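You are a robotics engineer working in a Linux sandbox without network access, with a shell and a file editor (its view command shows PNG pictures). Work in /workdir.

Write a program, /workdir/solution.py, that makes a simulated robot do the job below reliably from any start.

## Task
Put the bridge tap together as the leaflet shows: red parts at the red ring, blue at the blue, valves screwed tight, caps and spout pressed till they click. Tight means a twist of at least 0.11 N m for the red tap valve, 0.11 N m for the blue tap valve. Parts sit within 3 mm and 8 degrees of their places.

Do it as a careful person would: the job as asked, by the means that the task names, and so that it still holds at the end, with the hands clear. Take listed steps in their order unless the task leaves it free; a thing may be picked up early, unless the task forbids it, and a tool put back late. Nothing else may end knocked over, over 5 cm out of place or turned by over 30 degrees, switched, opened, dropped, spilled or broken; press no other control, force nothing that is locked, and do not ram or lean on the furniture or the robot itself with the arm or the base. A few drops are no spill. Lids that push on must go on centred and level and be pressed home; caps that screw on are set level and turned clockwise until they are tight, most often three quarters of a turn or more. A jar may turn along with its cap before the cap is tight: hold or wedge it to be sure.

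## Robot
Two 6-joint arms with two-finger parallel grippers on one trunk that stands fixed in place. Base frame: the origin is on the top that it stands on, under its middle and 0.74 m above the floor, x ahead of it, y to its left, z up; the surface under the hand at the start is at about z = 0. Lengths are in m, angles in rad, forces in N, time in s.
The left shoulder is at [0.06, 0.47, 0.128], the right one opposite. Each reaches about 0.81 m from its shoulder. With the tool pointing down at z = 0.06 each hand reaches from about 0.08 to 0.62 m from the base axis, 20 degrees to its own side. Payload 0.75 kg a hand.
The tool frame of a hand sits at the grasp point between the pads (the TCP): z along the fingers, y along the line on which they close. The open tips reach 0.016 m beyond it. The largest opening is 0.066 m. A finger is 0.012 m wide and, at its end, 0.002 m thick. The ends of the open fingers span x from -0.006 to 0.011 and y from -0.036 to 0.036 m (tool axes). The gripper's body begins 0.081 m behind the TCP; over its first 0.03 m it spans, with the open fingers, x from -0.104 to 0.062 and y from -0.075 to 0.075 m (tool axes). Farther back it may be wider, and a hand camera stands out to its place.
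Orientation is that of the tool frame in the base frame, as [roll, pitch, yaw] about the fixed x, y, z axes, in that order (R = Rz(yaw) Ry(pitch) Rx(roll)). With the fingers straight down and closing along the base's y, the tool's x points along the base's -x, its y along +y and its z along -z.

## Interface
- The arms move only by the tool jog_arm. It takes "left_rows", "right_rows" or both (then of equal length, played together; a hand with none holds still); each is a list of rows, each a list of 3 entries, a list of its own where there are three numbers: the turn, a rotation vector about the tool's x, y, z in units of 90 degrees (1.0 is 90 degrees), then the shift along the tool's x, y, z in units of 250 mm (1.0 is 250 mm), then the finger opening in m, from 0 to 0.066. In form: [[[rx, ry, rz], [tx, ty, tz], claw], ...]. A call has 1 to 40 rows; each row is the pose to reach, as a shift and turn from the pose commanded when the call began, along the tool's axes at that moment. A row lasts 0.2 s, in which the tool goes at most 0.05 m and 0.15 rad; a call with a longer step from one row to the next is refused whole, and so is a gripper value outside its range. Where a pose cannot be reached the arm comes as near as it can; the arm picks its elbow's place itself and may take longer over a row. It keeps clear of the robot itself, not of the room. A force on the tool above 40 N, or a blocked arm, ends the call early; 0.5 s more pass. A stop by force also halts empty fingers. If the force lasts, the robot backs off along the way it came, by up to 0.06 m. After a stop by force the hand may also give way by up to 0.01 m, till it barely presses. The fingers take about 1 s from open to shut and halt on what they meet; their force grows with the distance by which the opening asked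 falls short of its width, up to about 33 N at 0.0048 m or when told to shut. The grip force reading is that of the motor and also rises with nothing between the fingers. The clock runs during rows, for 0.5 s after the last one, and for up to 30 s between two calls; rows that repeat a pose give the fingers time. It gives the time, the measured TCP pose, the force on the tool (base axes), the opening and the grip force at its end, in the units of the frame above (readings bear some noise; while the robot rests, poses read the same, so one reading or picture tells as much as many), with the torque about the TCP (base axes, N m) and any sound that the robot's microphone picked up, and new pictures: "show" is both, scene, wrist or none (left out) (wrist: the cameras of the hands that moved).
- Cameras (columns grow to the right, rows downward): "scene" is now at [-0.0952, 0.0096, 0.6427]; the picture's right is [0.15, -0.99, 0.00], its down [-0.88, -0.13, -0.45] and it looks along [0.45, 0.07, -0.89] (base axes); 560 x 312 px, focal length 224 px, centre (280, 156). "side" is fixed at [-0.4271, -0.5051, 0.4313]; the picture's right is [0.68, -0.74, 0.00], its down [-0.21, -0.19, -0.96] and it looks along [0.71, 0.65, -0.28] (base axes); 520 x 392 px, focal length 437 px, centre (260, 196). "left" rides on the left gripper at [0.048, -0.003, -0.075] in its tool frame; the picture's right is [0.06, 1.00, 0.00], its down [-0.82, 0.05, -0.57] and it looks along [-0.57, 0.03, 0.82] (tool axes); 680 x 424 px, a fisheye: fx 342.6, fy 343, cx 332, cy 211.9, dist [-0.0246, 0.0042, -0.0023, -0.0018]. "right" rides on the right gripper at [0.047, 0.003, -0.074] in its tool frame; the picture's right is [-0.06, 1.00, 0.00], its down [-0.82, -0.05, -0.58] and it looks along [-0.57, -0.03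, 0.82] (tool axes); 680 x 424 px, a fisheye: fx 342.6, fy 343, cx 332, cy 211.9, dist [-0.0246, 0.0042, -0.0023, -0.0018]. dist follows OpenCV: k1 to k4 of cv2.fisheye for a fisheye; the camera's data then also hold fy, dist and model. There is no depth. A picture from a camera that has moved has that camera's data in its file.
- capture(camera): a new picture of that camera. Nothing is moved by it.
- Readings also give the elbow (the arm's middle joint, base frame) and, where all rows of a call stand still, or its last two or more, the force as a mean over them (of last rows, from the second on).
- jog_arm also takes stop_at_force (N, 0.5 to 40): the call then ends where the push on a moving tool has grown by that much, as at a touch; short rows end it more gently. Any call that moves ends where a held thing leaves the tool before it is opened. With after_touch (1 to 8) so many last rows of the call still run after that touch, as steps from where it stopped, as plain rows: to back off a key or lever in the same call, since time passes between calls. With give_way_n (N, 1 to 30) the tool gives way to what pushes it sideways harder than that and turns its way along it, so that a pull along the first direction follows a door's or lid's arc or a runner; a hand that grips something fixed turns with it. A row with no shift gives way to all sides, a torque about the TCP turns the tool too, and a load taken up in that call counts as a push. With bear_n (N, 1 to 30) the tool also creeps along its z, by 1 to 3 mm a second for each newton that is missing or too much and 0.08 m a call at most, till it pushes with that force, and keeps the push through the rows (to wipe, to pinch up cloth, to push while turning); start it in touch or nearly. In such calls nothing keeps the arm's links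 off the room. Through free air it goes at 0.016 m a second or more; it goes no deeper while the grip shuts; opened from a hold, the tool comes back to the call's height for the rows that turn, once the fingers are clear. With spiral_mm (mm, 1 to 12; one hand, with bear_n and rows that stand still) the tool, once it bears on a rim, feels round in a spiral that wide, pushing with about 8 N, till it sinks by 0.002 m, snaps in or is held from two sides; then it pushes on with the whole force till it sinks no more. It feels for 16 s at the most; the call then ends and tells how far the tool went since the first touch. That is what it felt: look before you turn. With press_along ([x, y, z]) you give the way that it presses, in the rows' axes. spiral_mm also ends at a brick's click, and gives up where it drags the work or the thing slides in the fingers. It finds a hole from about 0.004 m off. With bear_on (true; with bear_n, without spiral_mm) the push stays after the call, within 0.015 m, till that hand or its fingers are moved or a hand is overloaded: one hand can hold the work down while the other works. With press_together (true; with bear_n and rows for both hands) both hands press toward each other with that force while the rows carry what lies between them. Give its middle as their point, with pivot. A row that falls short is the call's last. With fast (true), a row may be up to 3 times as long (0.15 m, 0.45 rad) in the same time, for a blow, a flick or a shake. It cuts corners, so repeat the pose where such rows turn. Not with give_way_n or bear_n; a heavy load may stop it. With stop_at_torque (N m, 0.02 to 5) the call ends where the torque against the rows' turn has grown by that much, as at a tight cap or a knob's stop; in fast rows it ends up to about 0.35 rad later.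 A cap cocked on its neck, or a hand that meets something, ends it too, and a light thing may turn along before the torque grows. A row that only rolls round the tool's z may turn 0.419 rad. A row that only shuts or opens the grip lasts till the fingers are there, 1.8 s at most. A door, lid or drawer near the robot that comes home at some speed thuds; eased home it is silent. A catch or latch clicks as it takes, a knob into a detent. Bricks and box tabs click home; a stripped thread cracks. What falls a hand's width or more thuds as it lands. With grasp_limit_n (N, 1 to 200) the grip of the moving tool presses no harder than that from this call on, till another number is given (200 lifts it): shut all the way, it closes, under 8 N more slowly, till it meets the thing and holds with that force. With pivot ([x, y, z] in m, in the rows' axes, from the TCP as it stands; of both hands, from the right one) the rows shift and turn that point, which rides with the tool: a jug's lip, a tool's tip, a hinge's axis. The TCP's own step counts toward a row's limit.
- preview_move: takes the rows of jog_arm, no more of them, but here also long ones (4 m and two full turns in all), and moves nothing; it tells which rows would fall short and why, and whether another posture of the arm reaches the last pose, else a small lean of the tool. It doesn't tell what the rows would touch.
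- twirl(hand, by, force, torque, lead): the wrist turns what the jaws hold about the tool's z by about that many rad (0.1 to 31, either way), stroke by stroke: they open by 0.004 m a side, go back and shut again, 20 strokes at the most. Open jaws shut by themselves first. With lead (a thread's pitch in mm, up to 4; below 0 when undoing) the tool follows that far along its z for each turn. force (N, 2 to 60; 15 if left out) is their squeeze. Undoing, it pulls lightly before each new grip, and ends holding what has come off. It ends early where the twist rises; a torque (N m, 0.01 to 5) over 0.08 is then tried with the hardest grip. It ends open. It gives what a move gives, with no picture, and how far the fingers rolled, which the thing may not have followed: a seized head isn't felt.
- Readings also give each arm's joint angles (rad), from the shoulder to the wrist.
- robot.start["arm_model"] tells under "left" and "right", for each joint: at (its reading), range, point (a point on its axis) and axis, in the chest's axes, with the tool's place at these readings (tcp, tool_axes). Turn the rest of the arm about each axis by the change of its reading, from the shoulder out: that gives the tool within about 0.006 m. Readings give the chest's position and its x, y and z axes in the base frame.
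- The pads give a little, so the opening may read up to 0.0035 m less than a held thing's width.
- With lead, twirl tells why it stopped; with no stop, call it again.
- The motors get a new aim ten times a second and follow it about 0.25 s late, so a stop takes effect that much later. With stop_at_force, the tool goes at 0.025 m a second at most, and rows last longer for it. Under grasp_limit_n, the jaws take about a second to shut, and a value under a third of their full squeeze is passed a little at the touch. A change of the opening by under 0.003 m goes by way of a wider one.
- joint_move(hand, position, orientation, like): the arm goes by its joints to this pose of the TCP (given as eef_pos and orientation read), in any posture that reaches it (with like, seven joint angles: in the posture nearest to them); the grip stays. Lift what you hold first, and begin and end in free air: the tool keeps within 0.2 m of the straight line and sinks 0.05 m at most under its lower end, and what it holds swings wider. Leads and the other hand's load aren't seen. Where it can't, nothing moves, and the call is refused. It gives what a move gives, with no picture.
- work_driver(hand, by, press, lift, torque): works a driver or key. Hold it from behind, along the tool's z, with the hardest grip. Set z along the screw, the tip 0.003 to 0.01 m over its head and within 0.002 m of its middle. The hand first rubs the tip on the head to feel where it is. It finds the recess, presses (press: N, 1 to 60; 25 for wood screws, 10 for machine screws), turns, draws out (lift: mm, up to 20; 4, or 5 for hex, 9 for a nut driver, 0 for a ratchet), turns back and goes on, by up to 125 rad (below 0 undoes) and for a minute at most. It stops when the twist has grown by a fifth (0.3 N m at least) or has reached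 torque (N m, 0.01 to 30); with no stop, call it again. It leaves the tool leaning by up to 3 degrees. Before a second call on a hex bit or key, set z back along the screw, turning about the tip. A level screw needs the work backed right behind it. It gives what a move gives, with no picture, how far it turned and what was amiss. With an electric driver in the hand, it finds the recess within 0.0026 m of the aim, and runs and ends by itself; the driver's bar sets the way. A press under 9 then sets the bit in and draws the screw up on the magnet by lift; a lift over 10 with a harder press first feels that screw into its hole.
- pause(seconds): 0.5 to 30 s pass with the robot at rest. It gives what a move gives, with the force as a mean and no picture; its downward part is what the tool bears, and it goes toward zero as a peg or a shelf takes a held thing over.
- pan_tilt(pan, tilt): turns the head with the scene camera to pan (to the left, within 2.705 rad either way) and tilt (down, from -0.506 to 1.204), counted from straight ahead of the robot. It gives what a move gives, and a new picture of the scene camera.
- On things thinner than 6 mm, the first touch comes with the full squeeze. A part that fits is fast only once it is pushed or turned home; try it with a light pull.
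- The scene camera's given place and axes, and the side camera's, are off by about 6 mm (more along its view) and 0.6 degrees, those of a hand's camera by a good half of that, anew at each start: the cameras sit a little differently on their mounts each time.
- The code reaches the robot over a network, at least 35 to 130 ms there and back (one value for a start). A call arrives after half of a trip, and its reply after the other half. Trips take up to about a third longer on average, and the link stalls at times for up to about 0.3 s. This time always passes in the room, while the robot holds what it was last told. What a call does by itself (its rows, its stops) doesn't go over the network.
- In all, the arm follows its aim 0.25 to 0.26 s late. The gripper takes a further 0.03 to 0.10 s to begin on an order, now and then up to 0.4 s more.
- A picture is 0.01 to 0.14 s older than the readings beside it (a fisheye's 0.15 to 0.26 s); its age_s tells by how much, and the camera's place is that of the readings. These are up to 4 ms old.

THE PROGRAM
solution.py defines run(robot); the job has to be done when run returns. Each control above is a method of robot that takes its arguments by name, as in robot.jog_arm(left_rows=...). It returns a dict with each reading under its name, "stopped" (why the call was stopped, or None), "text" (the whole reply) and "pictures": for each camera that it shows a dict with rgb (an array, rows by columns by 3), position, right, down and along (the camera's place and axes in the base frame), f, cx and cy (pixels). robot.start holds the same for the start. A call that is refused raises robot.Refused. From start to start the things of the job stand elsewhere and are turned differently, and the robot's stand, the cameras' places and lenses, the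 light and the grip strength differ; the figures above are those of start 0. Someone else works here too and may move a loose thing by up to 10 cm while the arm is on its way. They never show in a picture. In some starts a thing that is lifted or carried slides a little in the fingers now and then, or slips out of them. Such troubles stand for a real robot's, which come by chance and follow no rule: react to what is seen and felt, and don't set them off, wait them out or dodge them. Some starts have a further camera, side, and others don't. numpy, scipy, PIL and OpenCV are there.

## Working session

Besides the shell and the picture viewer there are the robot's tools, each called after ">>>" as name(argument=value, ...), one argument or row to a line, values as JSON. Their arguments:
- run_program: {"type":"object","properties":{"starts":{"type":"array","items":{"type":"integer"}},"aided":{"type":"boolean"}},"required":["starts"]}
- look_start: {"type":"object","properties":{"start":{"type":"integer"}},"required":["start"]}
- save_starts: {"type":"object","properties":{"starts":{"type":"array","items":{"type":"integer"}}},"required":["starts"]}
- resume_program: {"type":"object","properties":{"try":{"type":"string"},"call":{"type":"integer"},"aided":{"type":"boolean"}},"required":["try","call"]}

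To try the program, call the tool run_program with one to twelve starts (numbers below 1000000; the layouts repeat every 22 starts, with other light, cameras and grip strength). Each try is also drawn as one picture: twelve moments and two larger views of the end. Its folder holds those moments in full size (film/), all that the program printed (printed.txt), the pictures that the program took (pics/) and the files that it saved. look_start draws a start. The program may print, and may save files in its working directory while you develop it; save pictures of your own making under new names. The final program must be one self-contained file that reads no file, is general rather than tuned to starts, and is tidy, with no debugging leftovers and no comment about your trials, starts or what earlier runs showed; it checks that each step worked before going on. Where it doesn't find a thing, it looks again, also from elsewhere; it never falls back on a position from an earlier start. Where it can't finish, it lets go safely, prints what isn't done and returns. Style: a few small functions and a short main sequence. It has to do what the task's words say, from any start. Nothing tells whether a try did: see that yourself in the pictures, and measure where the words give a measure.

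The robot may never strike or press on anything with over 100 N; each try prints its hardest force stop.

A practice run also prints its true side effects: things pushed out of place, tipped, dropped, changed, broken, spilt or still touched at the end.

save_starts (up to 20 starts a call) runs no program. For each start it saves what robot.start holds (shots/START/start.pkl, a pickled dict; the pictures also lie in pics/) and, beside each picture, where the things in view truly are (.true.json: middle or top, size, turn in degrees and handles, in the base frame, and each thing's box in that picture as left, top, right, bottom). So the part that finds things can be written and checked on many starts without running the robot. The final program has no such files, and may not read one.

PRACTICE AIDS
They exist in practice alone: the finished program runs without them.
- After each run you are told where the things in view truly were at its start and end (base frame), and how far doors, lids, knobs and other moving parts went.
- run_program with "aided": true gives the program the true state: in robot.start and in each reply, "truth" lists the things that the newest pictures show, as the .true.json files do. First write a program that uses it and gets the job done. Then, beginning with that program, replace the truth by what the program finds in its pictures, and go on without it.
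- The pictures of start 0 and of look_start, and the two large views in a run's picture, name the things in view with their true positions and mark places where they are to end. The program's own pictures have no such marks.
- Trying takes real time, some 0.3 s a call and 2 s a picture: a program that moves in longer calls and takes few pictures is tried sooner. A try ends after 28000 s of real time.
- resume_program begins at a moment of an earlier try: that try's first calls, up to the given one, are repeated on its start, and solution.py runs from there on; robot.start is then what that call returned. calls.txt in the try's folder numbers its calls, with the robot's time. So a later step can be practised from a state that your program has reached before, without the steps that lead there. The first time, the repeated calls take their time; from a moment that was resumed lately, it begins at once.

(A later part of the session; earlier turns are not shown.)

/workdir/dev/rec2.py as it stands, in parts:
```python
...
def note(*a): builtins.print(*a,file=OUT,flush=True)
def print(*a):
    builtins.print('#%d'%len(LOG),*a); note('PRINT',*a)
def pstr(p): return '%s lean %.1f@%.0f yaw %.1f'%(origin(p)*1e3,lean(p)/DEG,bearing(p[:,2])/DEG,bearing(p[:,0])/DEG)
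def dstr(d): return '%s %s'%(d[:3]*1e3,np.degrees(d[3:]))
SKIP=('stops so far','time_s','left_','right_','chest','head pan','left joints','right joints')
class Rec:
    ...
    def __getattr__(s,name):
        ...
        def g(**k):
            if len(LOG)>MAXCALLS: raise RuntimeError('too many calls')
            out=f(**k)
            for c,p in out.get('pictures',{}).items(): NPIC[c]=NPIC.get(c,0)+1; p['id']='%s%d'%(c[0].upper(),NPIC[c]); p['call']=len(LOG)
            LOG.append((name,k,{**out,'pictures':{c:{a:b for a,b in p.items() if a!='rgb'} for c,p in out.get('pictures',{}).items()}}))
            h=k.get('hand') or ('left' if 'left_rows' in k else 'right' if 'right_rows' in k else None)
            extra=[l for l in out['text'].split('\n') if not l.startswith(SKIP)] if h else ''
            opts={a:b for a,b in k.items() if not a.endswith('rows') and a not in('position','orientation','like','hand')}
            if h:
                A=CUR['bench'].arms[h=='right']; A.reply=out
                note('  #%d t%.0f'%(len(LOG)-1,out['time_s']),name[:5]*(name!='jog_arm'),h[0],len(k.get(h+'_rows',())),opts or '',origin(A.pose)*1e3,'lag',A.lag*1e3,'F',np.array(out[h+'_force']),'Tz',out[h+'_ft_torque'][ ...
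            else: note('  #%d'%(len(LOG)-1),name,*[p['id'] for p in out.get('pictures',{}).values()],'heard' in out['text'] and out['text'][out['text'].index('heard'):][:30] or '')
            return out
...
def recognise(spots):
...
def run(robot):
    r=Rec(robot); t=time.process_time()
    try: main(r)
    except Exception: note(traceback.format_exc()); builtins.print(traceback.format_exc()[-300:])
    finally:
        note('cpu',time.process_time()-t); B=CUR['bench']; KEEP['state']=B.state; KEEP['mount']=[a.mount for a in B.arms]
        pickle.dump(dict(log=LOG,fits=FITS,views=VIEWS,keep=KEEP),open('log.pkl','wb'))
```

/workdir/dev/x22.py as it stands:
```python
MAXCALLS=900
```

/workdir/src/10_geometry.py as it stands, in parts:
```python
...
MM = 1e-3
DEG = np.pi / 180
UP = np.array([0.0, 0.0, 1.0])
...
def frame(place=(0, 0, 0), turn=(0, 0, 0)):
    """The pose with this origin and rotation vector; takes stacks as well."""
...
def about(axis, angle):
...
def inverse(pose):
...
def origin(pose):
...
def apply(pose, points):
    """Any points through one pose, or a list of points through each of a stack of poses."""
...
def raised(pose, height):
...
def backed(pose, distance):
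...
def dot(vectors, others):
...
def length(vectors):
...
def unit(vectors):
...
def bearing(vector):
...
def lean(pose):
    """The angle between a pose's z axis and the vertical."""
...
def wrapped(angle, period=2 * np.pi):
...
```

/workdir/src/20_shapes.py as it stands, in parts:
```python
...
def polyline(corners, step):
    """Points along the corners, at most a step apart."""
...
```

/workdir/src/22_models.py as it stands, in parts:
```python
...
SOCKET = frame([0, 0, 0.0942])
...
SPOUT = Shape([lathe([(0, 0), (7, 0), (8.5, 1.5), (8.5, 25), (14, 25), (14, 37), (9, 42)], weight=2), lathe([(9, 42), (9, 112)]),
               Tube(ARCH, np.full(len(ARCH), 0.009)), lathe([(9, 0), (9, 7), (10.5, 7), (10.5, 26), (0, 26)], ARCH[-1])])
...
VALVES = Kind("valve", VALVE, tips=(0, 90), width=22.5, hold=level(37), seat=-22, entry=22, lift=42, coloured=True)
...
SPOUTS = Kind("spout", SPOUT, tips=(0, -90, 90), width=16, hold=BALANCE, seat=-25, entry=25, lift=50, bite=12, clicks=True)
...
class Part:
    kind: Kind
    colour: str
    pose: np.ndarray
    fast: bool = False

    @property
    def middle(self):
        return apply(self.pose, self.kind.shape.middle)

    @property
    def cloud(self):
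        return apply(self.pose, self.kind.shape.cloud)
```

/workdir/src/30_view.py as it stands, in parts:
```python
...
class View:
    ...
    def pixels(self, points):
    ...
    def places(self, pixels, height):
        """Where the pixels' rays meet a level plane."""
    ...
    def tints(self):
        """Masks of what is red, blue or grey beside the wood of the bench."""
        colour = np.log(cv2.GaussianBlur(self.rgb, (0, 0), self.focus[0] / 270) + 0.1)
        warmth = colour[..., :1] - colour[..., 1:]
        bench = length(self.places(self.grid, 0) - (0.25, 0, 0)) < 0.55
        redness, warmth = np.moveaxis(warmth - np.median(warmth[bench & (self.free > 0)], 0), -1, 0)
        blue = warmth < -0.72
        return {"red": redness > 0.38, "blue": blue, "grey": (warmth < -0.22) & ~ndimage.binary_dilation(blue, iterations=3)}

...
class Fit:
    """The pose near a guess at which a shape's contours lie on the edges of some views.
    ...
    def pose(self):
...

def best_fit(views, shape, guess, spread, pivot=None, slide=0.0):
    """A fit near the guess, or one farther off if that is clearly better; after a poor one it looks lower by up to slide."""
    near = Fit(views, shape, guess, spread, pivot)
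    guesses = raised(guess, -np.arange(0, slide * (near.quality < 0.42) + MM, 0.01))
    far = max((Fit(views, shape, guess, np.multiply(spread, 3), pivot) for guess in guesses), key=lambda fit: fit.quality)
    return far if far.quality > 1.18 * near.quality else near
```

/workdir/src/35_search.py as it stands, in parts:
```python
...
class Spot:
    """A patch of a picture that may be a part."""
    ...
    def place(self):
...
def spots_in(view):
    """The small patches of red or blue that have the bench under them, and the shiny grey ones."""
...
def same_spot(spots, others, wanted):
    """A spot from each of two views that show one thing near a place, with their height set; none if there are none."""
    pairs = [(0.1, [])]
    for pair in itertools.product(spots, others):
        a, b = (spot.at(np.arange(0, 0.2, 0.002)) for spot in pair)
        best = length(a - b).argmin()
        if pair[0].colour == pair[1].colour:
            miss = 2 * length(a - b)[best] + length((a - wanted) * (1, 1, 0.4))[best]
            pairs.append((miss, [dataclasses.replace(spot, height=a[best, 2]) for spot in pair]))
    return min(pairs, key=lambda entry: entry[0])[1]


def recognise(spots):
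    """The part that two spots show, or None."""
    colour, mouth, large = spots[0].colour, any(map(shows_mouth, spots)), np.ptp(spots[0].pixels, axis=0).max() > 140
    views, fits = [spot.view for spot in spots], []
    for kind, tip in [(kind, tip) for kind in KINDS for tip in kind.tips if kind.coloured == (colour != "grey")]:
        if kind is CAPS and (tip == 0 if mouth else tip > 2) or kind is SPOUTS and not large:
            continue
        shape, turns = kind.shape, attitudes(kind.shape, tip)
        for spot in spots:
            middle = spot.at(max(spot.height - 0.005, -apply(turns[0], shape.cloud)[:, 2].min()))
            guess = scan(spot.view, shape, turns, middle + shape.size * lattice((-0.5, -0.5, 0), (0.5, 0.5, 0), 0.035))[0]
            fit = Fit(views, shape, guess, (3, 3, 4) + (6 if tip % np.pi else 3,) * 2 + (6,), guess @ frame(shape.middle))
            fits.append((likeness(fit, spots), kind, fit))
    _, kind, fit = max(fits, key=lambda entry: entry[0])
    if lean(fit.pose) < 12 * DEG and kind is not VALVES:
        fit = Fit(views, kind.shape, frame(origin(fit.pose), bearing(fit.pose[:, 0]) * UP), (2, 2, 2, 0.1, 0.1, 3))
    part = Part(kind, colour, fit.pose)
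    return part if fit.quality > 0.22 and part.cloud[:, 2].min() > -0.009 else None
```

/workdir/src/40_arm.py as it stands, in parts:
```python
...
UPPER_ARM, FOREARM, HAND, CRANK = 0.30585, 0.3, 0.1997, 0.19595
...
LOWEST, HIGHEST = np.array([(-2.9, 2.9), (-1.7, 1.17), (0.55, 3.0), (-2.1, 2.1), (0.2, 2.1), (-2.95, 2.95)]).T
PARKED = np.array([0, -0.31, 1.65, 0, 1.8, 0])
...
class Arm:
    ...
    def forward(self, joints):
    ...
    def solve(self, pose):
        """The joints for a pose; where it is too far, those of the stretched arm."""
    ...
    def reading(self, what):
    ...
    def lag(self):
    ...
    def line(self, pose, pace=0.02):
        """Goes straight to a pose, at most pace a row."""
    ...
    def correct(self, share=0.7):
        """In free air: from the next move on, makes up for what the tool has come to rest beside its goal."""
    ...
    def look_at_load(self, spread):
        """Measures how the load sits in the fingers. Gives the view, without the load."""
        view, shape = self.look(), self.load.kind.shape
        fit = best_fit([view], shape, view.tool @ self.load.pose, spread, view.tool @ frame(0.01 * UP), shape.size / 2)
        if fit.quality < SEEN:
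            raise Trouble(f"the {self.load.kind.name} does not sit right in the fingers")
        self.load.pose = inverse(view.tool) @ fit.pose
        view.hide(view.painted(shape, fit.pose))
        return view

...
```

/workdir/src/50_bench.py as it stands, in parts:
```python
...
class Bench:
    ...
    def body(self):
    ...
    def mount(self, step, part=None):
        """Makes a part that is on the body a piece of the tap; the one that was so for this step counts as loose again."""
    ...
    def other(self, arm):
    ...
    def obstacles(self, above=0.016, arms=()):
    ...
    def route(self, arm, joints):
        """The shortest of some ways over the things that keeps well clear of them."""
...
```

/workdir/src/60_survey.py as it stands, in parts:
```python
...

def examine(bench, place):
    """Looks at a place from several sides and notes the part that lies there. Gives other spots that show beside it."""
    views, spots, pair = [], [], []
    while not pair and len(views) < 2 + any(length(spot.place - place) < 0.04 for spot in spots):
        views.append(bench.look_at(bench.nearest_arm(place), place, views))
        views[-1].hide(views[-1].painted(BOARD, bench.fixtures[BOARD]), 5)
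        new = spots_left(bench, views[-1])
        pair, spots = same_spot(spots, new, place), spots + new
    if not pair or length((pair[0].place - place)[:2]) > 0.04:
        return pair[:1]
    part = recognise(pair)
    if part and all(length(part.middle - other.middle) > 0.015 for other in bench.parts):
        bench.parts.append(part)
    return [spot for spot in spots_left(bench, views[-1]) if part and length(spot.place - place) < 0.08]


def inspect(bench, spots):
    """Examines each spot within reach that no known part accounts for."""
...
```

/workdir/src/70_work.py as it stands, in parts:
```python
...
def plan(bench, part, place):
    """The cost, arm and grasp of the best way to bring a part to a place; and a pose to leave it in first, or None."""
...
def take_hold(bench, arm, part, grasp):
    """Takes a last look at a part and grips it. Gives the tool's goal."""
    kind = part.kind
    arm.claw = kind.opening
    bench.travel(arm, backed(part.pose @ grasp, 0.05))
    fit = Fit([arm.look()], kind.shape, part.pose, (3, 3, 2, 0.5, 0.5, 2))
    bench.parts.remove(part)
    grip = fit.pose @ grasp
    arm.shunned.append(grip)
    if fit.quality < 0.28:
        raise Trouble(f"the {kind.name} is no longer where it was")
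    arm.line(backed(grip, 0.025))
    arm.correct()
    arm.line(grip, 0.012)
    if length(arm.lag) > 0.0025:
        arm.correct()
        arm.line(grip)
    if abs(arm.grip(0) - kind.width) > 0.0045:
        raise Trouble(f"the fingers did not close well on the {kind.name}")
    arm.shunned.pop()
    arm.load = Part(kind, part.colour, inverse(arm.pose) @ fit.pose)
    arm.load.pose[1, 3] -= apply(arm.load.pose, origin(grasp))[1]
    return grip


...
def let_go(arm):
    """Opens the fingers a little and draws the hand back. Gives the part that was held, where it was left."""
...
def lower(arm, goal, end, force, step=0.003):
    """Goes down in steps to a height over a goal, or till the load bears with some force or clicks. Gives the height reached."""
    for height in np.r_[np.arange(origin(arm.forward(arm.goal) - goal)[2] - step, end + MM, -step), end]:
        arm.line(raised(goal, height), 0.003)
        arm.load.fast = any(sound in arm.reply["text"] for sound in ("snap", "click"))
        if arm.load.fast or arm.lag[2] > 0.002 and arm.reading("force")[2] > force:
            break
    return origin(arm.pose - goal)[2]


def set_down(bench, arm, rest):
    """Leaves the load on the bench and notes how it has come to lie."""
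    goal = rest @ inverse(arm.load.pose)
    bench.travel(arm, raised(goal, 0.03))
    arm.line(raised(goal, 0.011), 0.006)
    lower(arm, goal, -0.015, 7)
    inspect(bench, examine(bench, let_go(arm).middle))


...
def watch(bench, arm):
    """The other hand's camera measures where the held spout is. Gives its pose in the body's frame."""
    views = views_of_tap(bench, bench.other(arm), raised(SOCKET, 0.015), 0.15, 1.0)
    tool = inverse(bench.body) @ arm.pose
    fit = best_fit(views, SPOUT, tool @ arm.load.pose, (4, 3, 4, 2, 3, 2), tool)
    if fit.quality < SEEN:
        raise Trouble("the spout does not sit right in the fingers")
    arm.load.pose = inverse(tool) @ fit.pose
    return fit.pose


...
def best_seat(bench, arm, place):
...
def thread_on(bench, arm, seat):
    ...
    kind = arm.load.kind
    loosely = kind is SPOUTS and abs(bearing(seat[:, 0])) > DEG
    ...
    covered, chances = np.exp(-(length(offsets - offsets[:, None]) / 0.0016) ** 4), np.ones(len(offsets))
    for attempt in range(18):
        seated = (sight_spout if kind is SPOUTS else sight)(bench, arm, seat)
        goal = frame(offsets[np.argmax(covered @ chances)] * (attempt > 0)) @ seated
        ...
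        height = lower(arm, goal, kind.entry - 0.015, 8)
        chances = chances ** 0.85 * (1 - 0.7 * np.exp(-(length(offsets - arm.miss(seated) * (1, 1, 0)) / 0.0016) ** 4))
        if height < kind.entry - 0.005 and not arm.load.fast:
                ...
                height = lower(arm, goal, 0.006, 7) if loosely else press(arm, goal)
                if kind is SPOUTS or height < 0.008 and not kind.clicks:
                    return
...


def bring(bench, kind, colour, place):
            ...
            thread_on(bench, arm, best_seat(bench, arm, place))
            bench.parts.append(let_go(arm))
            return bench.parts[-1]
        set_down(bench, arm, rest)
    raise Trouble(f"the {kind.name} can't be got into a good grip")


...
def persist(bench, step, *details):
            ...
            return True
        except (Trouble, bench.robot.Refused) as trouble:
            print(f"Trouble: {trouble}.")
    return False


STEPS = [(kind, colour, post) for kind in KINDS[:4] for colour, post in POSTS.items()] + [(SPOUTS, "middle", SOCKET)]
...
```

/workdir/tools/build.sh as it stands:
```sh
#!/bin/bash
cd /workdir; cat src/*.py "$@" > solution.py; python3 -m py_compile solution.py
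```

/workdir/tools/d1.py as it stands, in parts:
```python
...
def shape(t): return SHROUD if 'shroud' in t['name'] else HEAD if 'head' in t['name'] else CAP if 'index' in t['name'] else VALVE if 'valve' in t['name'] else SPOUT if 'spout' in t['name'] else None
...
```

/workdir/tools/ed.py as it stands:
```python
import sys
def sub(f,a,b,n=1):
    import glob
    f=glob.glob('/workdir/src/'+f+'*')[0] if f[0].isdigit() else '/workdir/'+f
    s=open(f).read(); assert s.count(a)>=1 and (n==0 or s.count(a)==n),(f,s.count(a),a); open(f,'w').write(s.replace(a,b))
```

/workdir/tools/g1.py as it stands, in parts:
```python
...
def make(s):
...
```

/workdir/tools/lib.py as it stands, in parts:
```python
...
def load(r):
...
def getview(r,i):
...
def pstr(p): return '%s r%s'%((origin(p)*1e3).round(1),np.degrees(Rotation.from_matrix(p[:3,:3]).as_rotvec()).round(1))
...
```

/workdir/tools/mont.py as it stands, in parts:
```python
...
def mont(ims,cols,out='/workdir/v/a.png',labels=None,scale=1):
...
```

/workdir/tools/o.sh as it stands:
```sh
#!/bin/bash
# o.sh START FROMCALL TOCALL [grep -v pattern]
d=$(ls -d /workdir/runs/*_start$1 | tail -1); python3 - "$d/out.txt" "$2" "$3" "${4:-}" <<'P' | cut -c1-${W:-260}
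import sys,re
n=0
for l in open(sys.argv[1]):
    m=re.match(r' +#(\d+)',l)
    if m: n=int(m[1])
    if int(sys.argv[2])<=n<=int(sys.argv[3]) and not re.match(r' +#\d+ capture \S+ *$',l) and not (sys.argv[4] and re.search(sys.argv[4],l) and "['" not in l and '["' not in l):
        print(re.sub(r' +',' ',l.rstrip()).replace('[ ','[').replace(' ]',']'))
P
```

View /workdir/v/a.png

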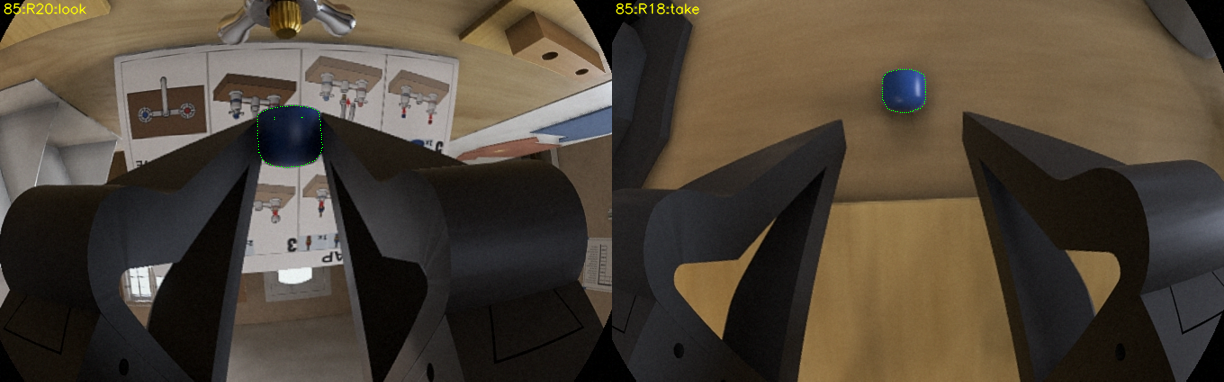

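```bash
cd /workdir/tools; cat g1.py; cat g2.py; cp -r ../src ../old/src_028
```

```text
from lib import *
import time
from multiprocessing import Pool
def truth(s):
    T={}
    for f in glob.glob(f'/workdir/shots/{s}/pics/*.true.json')+glob.glob(f'/workdir/shots/{s+22}/pics/*.true.json'):
        for t in json.load(open(f))['things']:
            if 'size' in t and not any(k[0]==t['name'] and length(np.subtract(k[1],t['centre']))<.045 for k in T): T[(t['name'],tuple(t['centre']))]=t
    return list(T.values())
def make(s):
    class R: start=pickle.load(open(f'/workdir/shots/{s}/start.pkl','rb'))
    B=Bench(R); rng=np.random.default_rng(s)
    for t in truth(s):
        n=t['name']; c=np.array(t['centre']); y=t['yaw']*DEG
        if 'body' in n: B.state[18:]=*c[:2],y
        elif 'board' in n and t['size'][2]<.05: B.fixtures[BOARD]=on_table(*c[:2],y)
        elif 'leaflet' in n: B.walls=apply(on_table(*c[:2],y),lattice((-.21,-.096,0),(.42,-.06,.27),.012))
        elif 'spout' in n: P=frame([*c[:2],.014],y*UP)@frame([0,.0535,0]); B.fixtures[STAND]=P; B.parts.append(Part(SPOUTS,'grey',P))
        else:
            for k,K in (('tap valve',VALVES),('shroud',SHROUDS),('head',HEADS),('index',CAPS)):
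                if k in n:
                    b=rng.uniform(0,6.3); P=frame(c,b*UP)@about('y',t['tilt']*DEG)@about('z',(y-b+np.pi/4)*(K is HEADS))@frame(-K.shape.middle)
                    B.parts.append(Part(K,n.split()[0] if K.coloured else 'grey',P))
    return B
def work(s):
    B=make(s); out=[]; t0=time.time()
    for K,col,pl in STEPS:
        ps=[p for p in B.parts if p.kind is K and p.colour in(col,'grey')]
        if not ps: out.append('-'); continue
        p=ps[0]
        for _ in range(3*(K is SPOUTS or len(sys.argv)<3)):
            c,p,a,g,rest=min((plan(B,p,pl) for p in ps),key=lambda w:w[0])
            out.append('%s%s%.0f/t%.0f'%(K.name[0] if K is not HEADS else 'h',a.name[0].upper(),c,K.tilts[np.abs(K.grasps-g).sum((1,2)).argmin()]/DEG)+('z%.0faz%.0f'%(g[2,3]*1e3,bearing(g[:,1])/DEG-90) if K is SPOUTS else '')+('>%.0f@%.0f'%(lean(rest)/DEG,bearing((inverse(B.body)@rest)[:,0])/DEG) if rest is not None else ''))
            if rest is None: break
            p.pose=rest
        if K is SPOUTS:
            B.parts.remove(p); a.load=Part(K,'grey',inverse(g)); seat=best_seat(B,a,pl); a.load=None; B.parts.append(p); p.pose=raised(B.body@seat,.004); out.append('yaw%.0f'%(bearing(seat[:,0])/DEG))
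            for _ in range(3):
                ang=difference(B.body@pl,p.pose)[5]
                if abs(ang)<.01: break
                sh=np.linspace(0,1,9); c=np.maximum.accumulate(grasp_costs(B,p,p.pose@about('z',sh*ang)),1)+((sh<1)*(28-20*sh))[:,None]+(K.tilts/.6)**2
                i,st,gi=np.unravel_index(c.argmin(),c.shape); g=K.grasps[gi]; out.append('adj%s%.0f/t%.0fz%.0faz%.0f:%.1f'%('LR'[i],c.min(),K.tilts[gi]/DEG,g[2,3]*1e3,bearing(g[:,1])/DEG-90,sh[st])); p.pose=p.pose@about('z',sh[st]*ang)
        p.pose=B.body@raised(pl@K.seats[0],-.006*(K is VALVES)); B.mount((K,col),p)
    print(s,*out,'%.0fs'%(time.time()-t0),flush=True)
if __name__=='__main__':
    with Pool(2) as p: p.map(work,eval(sys.argv[1]),1)
from g1 import *
for s in (2,3,14,15,19,20):
    print(s,*['%s%s t%d y%d;'%(t['name'][-9:],(np.array(t['centre'])*1e3).astype(int),t['tilt'],t['yaw']) for t in truth(s)])
```

```bash
cd /workdir/tools; export OMP_NUM_THREADS=1; nproc; python3 - <<'E'
from ed import sub
sub('22','''        self.grasps = hold @ grasps @ frame(np.outer(np.sin(lean(grasps)), 0.004 * UP) - MM * np.array([2.5, 0, 16 - bite]))
''','''        slant = np.sin(lean(grasps))
        self.grasps = hold @ backed(raised(grasps, 0.0018 * slant), MM * (16 - bite - 4 * slant ** 4)) @ frame([-0.0025, 0, 0])
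''')
sub('40','''    def paced(self, corners):
        """Joint values along straight legs between some, a row apart."""
        path = polyline(corners, 0.05)
''','''    def levelled(self, path):
        """A path of joint values with the wrist turned, as far as it goes, so that the load is not tipped on the way."""
        poses = self.forward(path)
        ups = poses[:, 2, :3]
        wanted = unit(np.linspace(ups[0], ups[-1], len(ups)))
        turns = unit(np.cross(wanted, ups)) * np.arctan2(length(np.cross(wanted, ups)), dot(wanted, ups))[:, None]
        joints = self.solve(backed(backed(poses, HAND) @ frame(turn=turns), -HAND))
        return np.clip(path + wrapped(joints - path), np.minimum(path, LOWEST), np.maximum(path, HIGHEST))

    def paced(self, corners):
        """Joint values along legs between some, a row apart."""
        path = polyline(corners, 0.05)
        if self.load and self.load.kind is SPOUTS:
            path = self.levelled(path)
''')
E
cat > g3.py <<'E'
from g1 import *
def work(s):
    B=make(s); t0=time.time()
    for K,col,pl in STEPS[:8]:
        ps=[p for p in B.parts if p.kind is K and p.colour in(col,'grey')] or [Part(K,col,np.eye(4))]
        p=ps[0]
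        if p not in B.parts: B.parts.append(p)
        p.pose=B.body@raised(pl@K.seats[0],-.006*(K is VALVES)); B.mount((K,col),p)
    p=[p for p in B.parts if p.kind is SPOUTS][0]; K=SPOUTS
    for a in B.arms: a.goal=PARKED; P=a.forward(PARKED); a.reply={a.name+'_eef_pos':origin(P),a.name+'_orientation':Rotation.from_matrix(P[:3,:3]).as_euler('xyz')}
    c,p,a,g,rest=plan(B,p,SOCKET); B.parts.remove(p)
    P=raised(p.pose@g,K.lift); a.reply={a.name+'_eef_pos':origin(P),a.name+'_orientation':Rotation.from_matrix(P[:3,:3]).as_euler('xyz')}; a.goal=a.solve(P)
    a.load=Part(K,'grey',inverse(g)); seat=best_seat(B,a,SOCKET); end=a.solve(raised(B.body@seat@g,K.lift))
    path=B.route(a,end); S=a.forward(polyline(path,.03))@a.load.pose
    print(s,a.name[0],'c%.0f t%.0f az%.0f'%(c,K.tilts[np.abs(K.grasps-g).sum((1,2)).argmin()]/DEG,bearing(g[:,1])/DEG-90),'rest' if rest is not None else '','yaw%.0f'%(bearing(seat[:,0])/DEG),'rows',len(path),'dq',(end-a.goal).round(1),'lean %.0f about-y %.0f'%(lean(S).max()/DEG,np.degrees(abs(np.cross(S[:,:3,2],UP)[:,None]@(S@g)[:,:3,1:2]).max())),'gap %.0f'%(B.obstacles().query(apply(S[3:-3],SPOUT.cloud))[0].min()*1e3),flush=True)
if __name__=='__main__':
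    with Pool(2) as p: p.map(work,eval(sys.argv[1]),1)
E
time python3 g3.py 'range(22)' | sort -n
```

```text
1
0 r c11 t27 az-86  yaw120 rows 39 dq [ 0.4  0.4 -0.7  0.7 -0.   4.5] lean 2 about-y 2 gap 25
1 r c3 t26 az-90  yaw0 rows 20 dq [ 0.8  0.3 -0.6  0.1 -0.5  2. ] lean 0 about-y 0 gap 30
2 r c4 t44 az90  yaw0 rows 18 dq [ 0.5  0.2 -0.4  0.6  0.  -0.9] lean 0 about-y 0 gap 29
3 r c3 t27 az-86  yaw0 rows 44 dq [ 0.2  0.5 -0.8  0.4 -0.1  5. ] lean 2 about-y 1 gap 29
4 r c9 t59 az-116  yaw0 rows 59 dq [ 1.7  0.2 -0.4 -1.9 -0.8 -3.1] lean 35 about-y 12 gap 27
5 r c3 t20 az-94  yaw0 rows 21 dq [ 1.2  0.6 -0.9 -0.4  0.3  1.1] lean 0 about-y 0 gap 26
6 r c3 t27 az-94  yaw0 rows 22 dq [ 1.1  0.9 -1.1 -0.4  0.4  1. ] lean 0 about-y 0 gap 26
7 r c4 t34 az-81  yaw0 rows 29 dq [ 0.5  0.2 -0.5  0.6 -0.7  3.4] lean 5 about-y 2 gap 30
8 r c8 t26 az-90  yaw0 rows 22 dq [ 0.9  0.2 -0.4  0.3 -0.5  2. ] lean 0 about-y 0 gap 29
9 r c11 t44 az90  yaw90 rows 23 dq [ 1.3  0.5 -0.6 -0.5  0.5  0.8] lean 0 about-y 0 gap 31
10 r c3 t44 az90  yaw0 rows 20 dq [ 0.7  0.5 -0.6  0.4  0.  -0.6] lean 0 about-y 0 gap 34
11 r c7 t46 az-106  yaw0 rows 21 dq [ 0.8  0.7 -1.1 -0.8  0.3  1.1] lean 0 about-y 0 gap 28
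12 r c4 t35 az-81  yaw0 rows 43 dq [ 0.2  0.3 -0.7  0.8 -0.4  4.2] lean 17 about-y 12 gap 33
13 r c5 t27 az-94  yaw0 rows 24 dq [ 1.3  1.1 -1.4 -0.6  0.7  1.6] lean 0 about-y 0 gap 27
14 r c8 t54 az-99  yaw0 rows 26 dq [ 1.   0.2 -0.5 -1.3 -1.1  2.9] lean 0 about-y 0 gap 30
15 r c6 t43 az-106  yaw0 rows 21 dq [ 1.   0.8 -1.1 -0.7 -0.   1.1] lean 0 about-y 0 gap 26
16 r c3 t34 az-90  yaw0 rows 46 dq [ 0.8  0.4 -0.5  0.4  0.1  5.5] lean 13 about-y 13 gap 30
17 l c9 t57 az-64  yaw0 rows 60 dq [ 0.6 -1.   1.2 -0.8  1.2 -4.5] lean 40 about-y 11 gap 28
18 r c8 t30 az-94  yaw0 rows 21 dq [ 0.9  0.1 -0.4 -0.2 -0.7  2.1] lean 0 about-y 0 gap 29
19 r c3 t36 az-94  yaw0 rows 19 dq [ 0.5  0.5 -0.8  0.4  0.1 -0.7] lean 0 about-y 0 gap 34
20 r c3 t26 az-90  yaw0 rows 20 dq [ 0.8  0.2 -0.5 -0.  -0.6  2.4] lean 0 about-y 0 gap 29
21 r c3 t22 az-86  yaw0 rows 35 dq [ 0.7  0.2 -0.5 -0.1 -0.4  4. ] lean 0 about-y 0 gap 30
real	3m6.284s
user	5m57.081s
sys	0m2.154s
```

```bash
cd /workdir/tools; export OMP_NUM_THREADS=1; cat > s10.py <<'E'
from lib import *
r='028_start80'; L=load(r)
def recs(r,ids):
    R=[x for x in load(r)['keep']['rec'] if x['ids']==ids][0]; V=[getview(r,i) for i in ids]
    for v,f in zip(V,R['free']): v.tints; v.free=np.float32(np.unpackbits(f)[:v.free.size].reshape(v.free.shape))
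    return [Spot(v,c,p.astype(int),R['height']) for v,(c,p) in zip(V,R['spots'])]
if __name__=='__main__':
  for r,ids,c in (('028_start80',['R17','R18'],[.145,-.046,.015]),('028_start82',load('028_start82')['keep']['rec'][-1]['ids'],[.192,-.213,.015])):
    S=recs(r,ids); V=[s.view for s in S]; p=recognise(S); print(pstr(p.pose),(p.middle-c)*1e3); P=p.pose
    for sp in ((3,3,4,6,6,6),(6,6,8,6,6,12),(9,9,12,18,18,18),(3,3,3,3,3,12)):
        for piv in (frame(SPOUT.middle),np.eye(4)):
            f=Fit(V,SPOUT,P,sp,P@piv); print(sp,'q%.2f'%f.quality,(apply(f.pose,SPOUT.middle)-c)*1e3)
E
python3 s10.py
```

```text
[ 40.4 -50.4  12.6] r[109.4 -39.4 120.9] [-2.96  0.25 12.48]
(3, 3, 4, 6, 6, 6) q0.35 [-3.27  0.74 11.5 ]
(3, 3, 4, 6, 6, 6) q0.45 [-2.17  1.18 -1.33]
(6, 6, 8, 6, 6, 12) q0.36 [-3.27  0.72 11.56]
(6, 6, 8, 6, 6, 12) q0.44 [-1.95  0.98 -1.3 ]
(9, 9, 12, 18, 18, 18) q0.43 [-1.73  0.68 -1.23]
(9, 9, 12, 18, 18, 18) q0.43 [-1.73  0.74 -1.31]
(3, 3, 3, 3, 3, 12) q0.36 [-3.21  0.73 11.56]
(3, 3, 3, 3, 3, 12) q0.44 [-2.1   1.11 -1.32]
[ 174.3 -114.3  154.5] r[ 80.5  67.  -73.7] [-20.01  86.01 138.29]
(3, 3, 4, 6, 6, 6) q0.10 [-77.03  23.58 139.54]
(3, 3, 4, 6, 6, 6) q0.11 [-101.13   41.36  130.21]
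(6, 6, 8, 6, 6, 12) q0.11 [-86.2   35.65 127.74]
(6, 6, 8, 6, 6, 12) q0.13 [-85.75  28.82 156.93]
(9, 9, 12, 18, 18, 18) q0.10 [-98.37  13.87 149.14]
(9, 9, 12, 18, 18, 18) q0.15 [-17.69  19.73  62.83]
(3, 3, 3, 3, 3, 12) q0.11 [-82.23  23.33 135.52]
(3, 3, 3, 3, 3, 12) q0.13 [-94.71  31.11 130.33]
```

```bash
cd /workdir/tools; export OMP_NUM_THREADS=1; W=230 ./o.sh 82 601 615 | head -20; python3 - <<'E'
from s10 import *
r='028_start82'; ids=load(r)['keep']['rec'][-1]['ids']; S=recs(r,ids); ims=[]
for i,s in zip(ids,S):
    im=img(r,i)
    for o in spots_in(s.view):
        cv2.polylines(im,[cv2.convexHull(o.pixels.astype(np.int32))],True,(0,255,255))
    im[tuple(s.pixels.T[::-1])]=(0,255,0); ims.append(im)
mont(ims,2,labels=ids,scale=.9)
E
```

```text
 #601 t1386 r 5 [144. -225.2 169.3] lag [-0.4 -1.4 0.5] F [-0.1 0.5 3.6] Tz -0.01 w17.2
 #602 t1387 r 5 [144.1 -224.7 165.9] lag [-0.5 -0.8 0.1] F [0.6 0.6 3.6] Tz -0.02 w17.2
 #603 t1389 r 5 [144. -224.6 164.] lag [-0.6 -0. 1.4] F [0.7 2.6 7.1] Tz -0.03 w17.2
 #604 t1390 r 5 [145.2 -222.1 163.5] lag [1.3 4.3 4.6] F [1.4 6.4 12.2] Tz 0.0 w17.2
 #605 t1392 r 1 [144. -224.8 160.1] lag [-0.4 -0.2 0.5] F [0.7 1.2 5.3] Tz -0.05 w33.2
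 #606 t1394 r 8 [143.3 -224.3 210.5] lag [-0.6 0.5 0.4] F [0.7 2.1 -6.6] Tz 0.0 w33.2
== examine
 #607 t1396 r 6 [154.8 -224.5 218.] lag [-0.9 -1. 0.6] F [1.4 7.3 4.5] Tz -0.03 w66.0
 #609 t1401 r 18 [130.5 -147.3 217.5] lag [-0.6 0.7 0.1] F [-0.6 -9.7 -4.7] Tz 0.09 w66.0
 RECOG R54 R55 grey h162 shroud [174.3 -114.3 154.5] lean 94.6@-100 yaw 73.8 q0.43 TRUE d[16. -104. 54.3] yaw -166.0 tilt 0 z 0.086 |SHROUD 94 q0.43 e30 |HEAD 1 q0.14 e22 |HEAD 34 q0.17 e12 |HEAD 26 q0.13 e8
== survey
 #611 t1410 r 14 [316.9 -470.6 296.1] lag [-1.6 -0.2 0.6] F [6.9 1.3 2.3] Tz -0.01 w66.0
 #612 pan_tilt S2
Traceback (most recent call last):
 File "solution.py", line 1545, in run
 try: main(r)
 ~~~~^^^
 File "solution.py", line 1454, in run
 left = list(itertools.dropwhile(lambda step: persist(bench, install, *step), STEPS))
 File "solution.py", line 1454, in <lambda>
```

View /workdir/v/a.png

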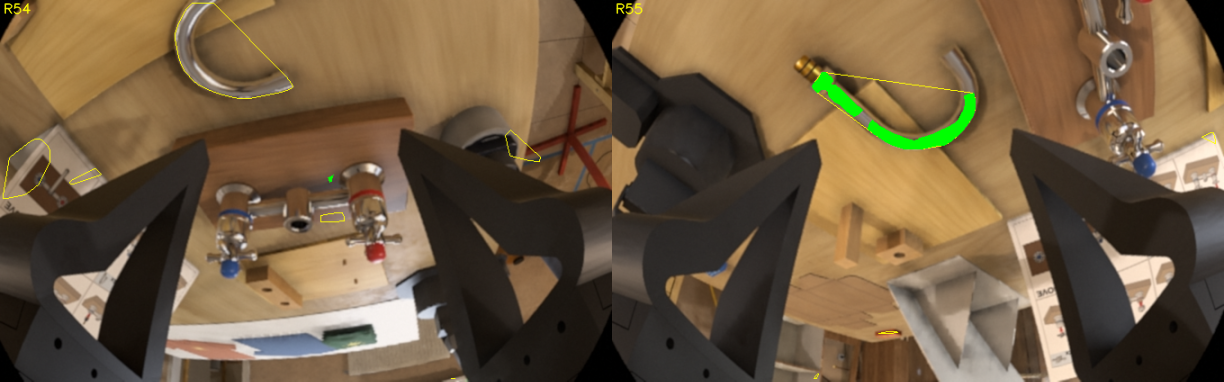

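```bash
cd /workdir/tools; export OMP_NUM_THREADS=1; python3 - <<'E'
from ed import sub
sub('30','''def best_fit(views, shape, guess, spread, pivot=None, slide=0.0):
    """A fit near the guess, or one farther off if that is clearly better; after a poor one it looks lower by up to slide."""
    near = Fit(views, shape, guess, spread, pivot)
    guesses = raised(guess, -np.arange(0, slide * (near.quality < 0.42) + MM, 0.01))
''','''def best_fit(views, shape, guess, spread, pivot=None, others=()):
    """A fit near the guess, or one farther off if that is clearly better; after a poor one the other guesses are tried too."""
    near = Fit(views, shape, guess, spread, pivot)
    guesses = [guess, *others] if near.quality < 0.42 else [guess]
''')
sub('30','''        bench = length(self.places(self.grid, 0) - (0.25, 0, 0)) < 0.55
        redness, warmth = np.moveaxis(warmth - np.median(warmth[bench & (self.free > 0)], 0), -1, 0)
''','''        distance = length(self.places(self.grid, 0) - (0.25, 0, 0))[self.free > 0]
        wood = np.median(warmth[self.free > 0][distance <= max(0.55, np.percentile(distance, 25))], 0)
        redness, warmth = np.moveaxis(warmth - wood, -1, 0)
''')
sub('40','''        fit = best_fit([view], shape, view.tool @ self.load.pose, spread, view.tool @ frame(0.01 * UP), shape.size / 2)
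''','''        guess, *slid = raised(view.tool @ self.load.pose, -np.arange(0, shape.size / 2 + MM, 0.01))
        fit = best_fit([view], shape, guess, spread, view.tool @ frame(0.01 * UP), slid)
''')
sub('35','''        if pair[0].colour == pair[1].colour:
''','''        if pair[0].colour == pair[1].colour and 0.1 < len(pair[0].pixels) / len(pair[1].pixels) < 10:
''')
sub('35','''    part = Part(kind, colour, fit.pose)
    return part if fit.quality > 0.22 and part.cloud[:, 2].min() > -0.009 else None
''','''    elif kind is SPOUTS:
        fit = best_fit(views, SPOUT, fit.pose, (3, 3, 3, 4, 4, 8))
    return Part(kind, colour, fit.pose) if fit.quality > 0.22 else None
''')
sub('60','''def examine(bench, place):''','''def may_lie(bench, part):
    """Whether a part rests on something and takes no other's place."""
    lowest = part.cloud[:, 2].min()
    borne = lowest < 0.02 or bench.obstacles().query(part.cloud)[0].min() < 0.012
    return borne and lowest > -0.009 and all(length(part.middle - other.middle) > 0.015 for other in bench.parts)


def examine(bench, place):''')
sub('60','''    if part and all(length(part.middle - other.middle) > 0.015 for other in bench.parts):
''','''    if part and may_lie(bench, part):
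''')
sub('70','''    fit = best_fit(views, SPOUT, tool @ arm.load.pose, (4, 3, 4, 2, 3, 2), tool)
''','''    guess, *swung = tool @ about("y", np.array([0, -0.25, 0.25, -0.5, 0.5])) @ arm.load.pose
    fit = best_fit(views, SPOUT, guess, (4, 3, 4, 2, 3, 2), tool, swung)
''')
sub('70','''    inspect(bench, examine(bench, let_go(arm).middle))''','''    inspect(bench, examine(bench, np.minimum(let_go(arm).middle, (1, 1, 0.04))))''')
sub('70','''part.pose, (3, 3, 2, 0.5, 0.5, 2))''','''part.pose, (3, 3, 1.5, 0.5, 0.5, 2), frame(part.middle))''')
sub('70','''    if length(arm.lag) > 0.0025:
        arm.correct()
        arm.line(grip)
    if abs(arm.grip(0) - kind.width) > 0.0045:
''','''    if arm.bears(9):
        grip = raised(grip, min(arm.lag[2], 0.004))
        arm.line(grip)
    elif length(arm.lag) > 0.0025:
        arm.correct()
        arm.line(grip)
    if length(arm.lag) > 0.007 or abs(arm.grip(0) - kind.width) > 0.0045:
''')
sub('70','''        if arm.load.fast or arm.lag[2] > 0.002 and arm.reading("force")[2] > force:''','''        if arm.load.fast or arm.bears(force):''')
sub('40','''    @property
    def cloud(self):''','''    def bears(self, force):
        """Whether something under the hand holds it back with more than that force."""
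        return self.lag[2] > 0.002 and self.reading("force")[2] > force

    @property
    def cloud(self):''')
sub('70','''    bench.parts.append(let_go(arm))
    return bench.parts[-1]


def measure''','''    bench.parts.append(dataclasses.replace(let_go(arm), pose=part.pose @ about("z", shares[stop] * angle)))
    return bench.parts[-1]


def measure''')
sub('70','''    for attempt in range(18):
        seated''','''    rim = -np.inf if kind.clicks else 0.012
    for attempt in range(18):
        seated''')
sub('70','''        chances = chances ** 0.85''','''        rim = max(rim, min(height, 0.007))
        chances = chances ** 0.85''')
sub('70','''                if kind is SPOUTS or height < 0.008 and not kind.clicks:''','''                if kind is SPOUTS or height < rim - 0.004:''')
sub('70','''        except (Trouble, bench.robot.Refused) as trouble:
            print(f"Trouble: {trouble}.")''','''        except Exception as trouble:  # whatever went wrong, the hands must still be freed
            print(f"Trouble: {trouble}.")''')
sub('dev/rec2.py',"raise RuntimeError('too many calls')","raise KeyboardInterrupt('too many calls')")
sub('dev/rec2.py',"    except Exception: note(traceback","    except BaseException: note(traceback")
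sub('dev/rec2.py',"note('PRINT',*a)\n","note('PRINT',*a)\n    if sys.exc_info()[0] not in (None,Trouble): note(traceback.format_exc())\n")
E
W=200 ./o.sh 82 378 440 'see_body|Tz [-0-9.]+ w3[67]\.[0-9]$' | head -40; grep -B8 -m1 WARN ../runs/028_start85/out.txt | cut -c1-200
```

```text
 fit views_of_tap tap L60 q0.56 [232.4 -31.4 -0.2] lean 0.0@-112 yaw -9.7 chg [1.6 -1.5 -0.2] [0. 0. -0.2]
 fit views_of_tap tap L61 q0.54 [232.5 -31.7 0.7] lean 0.1@-164 yaw -9.9 chg [0.9 -2.1 0.9] [0.1 -0.1 -0.3]
 fit measure SHROUD L60 L61 q0.52 [74.8 -0.7 88.3] lean 0.3@-98 yaw -15.7 chg [0. -0.7 2.1] [0.3 0. -0.7] TRUE d[-0.4 0.1 2.3] yaw -31.0 tilt 0 z 0.086
 fit measure SHROUD L60 L61 q0.53 [74.8 -0.8 88.3] lean 0.1@-25 yaw -16.4 chg [0.1 -0.8 2.1] [0. 0.1 -1.4] TRUE d[-0.4 0. 2.3] yaw -31.0 tilt 0 z 0.086
== install red shroud @378
 PLAN cost 1.1 left False cpu 3
== take_hold left shroud [157.4 264.1 8.6] lean 15.5@-177 yaw -179.5 grasp z24 az30 tilt10
 #379 t968 l 21 [143.7 268.1 81.4] lag [-1. 0.8 0.7] F [2.7 -8.7 1.2] Tz -0.02 w56.0
 fit take_hold SHROUD L62 q0.39 [154.4 262.4 7.] lean 15.8@-177 yaw -179.5 chg [3.4 1.7 -0.6] [0. 0.2 -0.] TRUE d[-6.3 0.4 1.5] yaw 174.0 tilt 15 z 0.0
 #381 t970 l 5 [142.9 265.3 55.3] lag [-1.6 1.5 0.9] F [2.4 -1.2 5.6] Tz 0.09 w56.0
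 #382 t972 l 6 [147.2 261.5 29.5] lag [-0.4 -0.4 -0.1] F [0.5 -1.7 5.9] Tz 0.1 w56.0
 #383 t974 l 1 [147.7 262.1 28.5] lag [0.2 0.2 -1.1] F [0.8 -1.1 1.6] Tz -0.01 w35.2
 #384 t977 l 13 [148.8 262.2 96.7] lag [1.3 0.6 -0.8] F [1.4 0.8 -8.3] Tz -0.02 w35.2
 fit look_at_load SHROUD L63 q0.61 [155.2 261.6 76.3] lean 15.6@-178 yaw -179.1 chg [1.5 -0.1 -1.] [-0. -0.5 0.1] TRUE d[-5.4 0.6 2.8] yaw 174.0 tilt 16 z 0.067
 fit look_at_load SHROUD L63 q0.61 [155.2 261.6 76.4] lean 15.6@-179 yaw -179.7 chg [1.5 -0.1 -1.1] [-0. -0.7 0.7] TRUE d[-5.4 0.7 2.8] yaw 174.0 tilt 16 z 0.067
== thread_on
== sight
 #386 t982 l 17 [142.1 -36.9 172.7] lag [0.1 0.9 -3.3] F [-4.7 17.3 -5.9] Tz 0.05 w35.2
 fit look_at_load SHROUD L64 q0.68 [142.4 -36.7 151.4] lean 0.5@-148 yaw -159.6 chg [0.1 -0. -0.2] [-0.2 -0.1 0.] TRUE d[0.1 0.3 2.4] yaw -166.0 tilt 1 z 0.149
 fit look_at_load SHROUD L64 q0.68 [142.4 -36.7 151.4] lean 0.5@-152 yaw -159.5 chg [0.1 -0. -0.2] [-0.2 -0.1 0.] TRUE d[0.1 0.3 2.4] yaw -166.0 tilt 1 z 0.149
 #388 t984 l 4 [153.7 -22.3 172.3] lag [-2.2 1.6 -1.8] F [5.6 -20.8 4.2] Tz -0.04 w35.2
 #389 t986 l 8 [154.7 -21.7 145.4] lag [-1.2 2.2 -3.6] F [-0.4 -1.4 4.3] Tz -0.06 w35.2
 #390 t987 l 4 [154.5 -22. 142.] lag [-1.4 2. -3.1] F [-1.3 5.7 1.1] Tz -0.07 w35.2
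 #391 t989 l 5 [155.4 -22. 139.1] lag [-0.6 2.1 -2.9] F [-3. 11.1 -2.5] Tz -0.01 w35.2
 #392 t991 l 5 [156.3 -22.9 139.1] lag [0.4 1.1 0.1] F [-0.1 2.5 4.8] Tz -0.07 w35.2
 #393 t992 l 5 [156.7 -23. 138.8] lag [0.7 1. 2.8] F [0.7 0.7 9.5] Tz -0.08 w35.2
 #394 t994 l 6 [157.7 -25.3 153.4] lag [1.8 -1.5 1.4] F [-0.1 -0.1 -6.1] Tz 0.06 w35.2
== sight
 #395 t1000 l 15 [140.6 -36.3 174.] lag [-1.4 1.7 -1.8] F [5. -22.6 4.5] Tz -0.03 w35.2
 fit look_at_load SHROUD L65 q0.72 [140.8 -36.1 151.3] lean 1.8@38 yaw -159.6 chg [0.5 0. 1.2] [0.1 -2.2 -0.] TRUE d[0.9 0.2 2.3] yaw -166.0 tilt 1 z 0.149
 fit look_at_load SHROUD L65 q0.73 [140.7 -36.1 151.3] lean 1.9@36 yaw -159.7 chg [0.5 -0. 1.2] [0.2 -2.3 0.1] TRUE d[0.9 0.2 2.3] yaw -166.0 tilt 1 z 0.149
 #397 t1002 l 4 [153.3 -24.3 173.9] lag [-2.1 -0.1 -1.7] F [5. -20.6 3.6] Tz 0.02 w35.2
 #398 t1004 l 8 [153.1 -23. 148.4] lag [-1.6 2.1 -2.2] F [-0.3 -0.9 4.9] Tz -0.03 w35.2
 #399 t1006 l 4 [153.3 -23.7 144.8] lag [-1.5 1.5 -1.8] F [-0.9 2. 2.2] Tz -0.07 w35.2
 #400 t1007 l 5 [154.5 -24.2 141.4] lag [-0.3 1.1 -2.1] F [-0.2 4.7 2.3] Tz -0.05 w35.2
 #401 t1009 l 4 [154.4 -25.4 141.2] lag [-0.4 -0.3 0.6] F [0.8 -6.2 10.3] Tz -0.06 w35.2
 #402 t1010 l 4 [154.5 -26.1 141.2] lag [-0.3 -1.1 3.6] F [1.4 -8.5 14.4] Tz -0.03 w35.2
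 #403 t1012 l 5 [155. -26.2 153.9] lag [0.2 -1.2 0.3] F [0.1 -0.8 -7.1] Tz 0.02 w35.2
== sight
 #404 t1018 l 12 [140.5 -36.7 175.6] lag [-1. 1.8 -1.4] F [4.4 -21.7 5.1] Tz -0.03 w35.2
  #72 t227  l 16  [212.2 472.9 130.7] lag [-1.  -0.5 -0.6] F [4.  1.  5.3] Tz -0.01 w66.0 
  #73 capture L20 
  #74 t232  l 18  [278.4 425.5 131.9] lag [ 0.9 -1.3  0.6] F [-6.7  3.8 -4.1] Tz -0.12 w66.0 
  #75 capture L21 
   RECOG L20 L21 grey h18 cross head [242.4 480.1   8.2] lean 0.0@-82 yaw -3.0 q0.45 TRUE d[-8.6  3.1 -0.8] yaw 130.0 tilt 0 z 0.009 |HEAD 0 q0.45 e852 |HEAD 0 q0.44 e842 |HEAD 3 q0.40 e717 |HEAD 9 q0
== examine 
  #76 t240  l 15  [-29.2 570.8 130.7] lag [ 1.3 -1.1 -0.6] F [-2.7  3.   5.2] Tz -0.03 w66.0 
  #77 capture L22 
WARN Mean of empty slice. ['__get__', 'tints', 'median', '_ureduce', '_median', 'mean', '_mean', '_showwarnmsg', '<lambda>']
```

```bash
cd /workdir; tools/build.sh dev/rec2.py dev/x22.py
```

```text
(no output)
```

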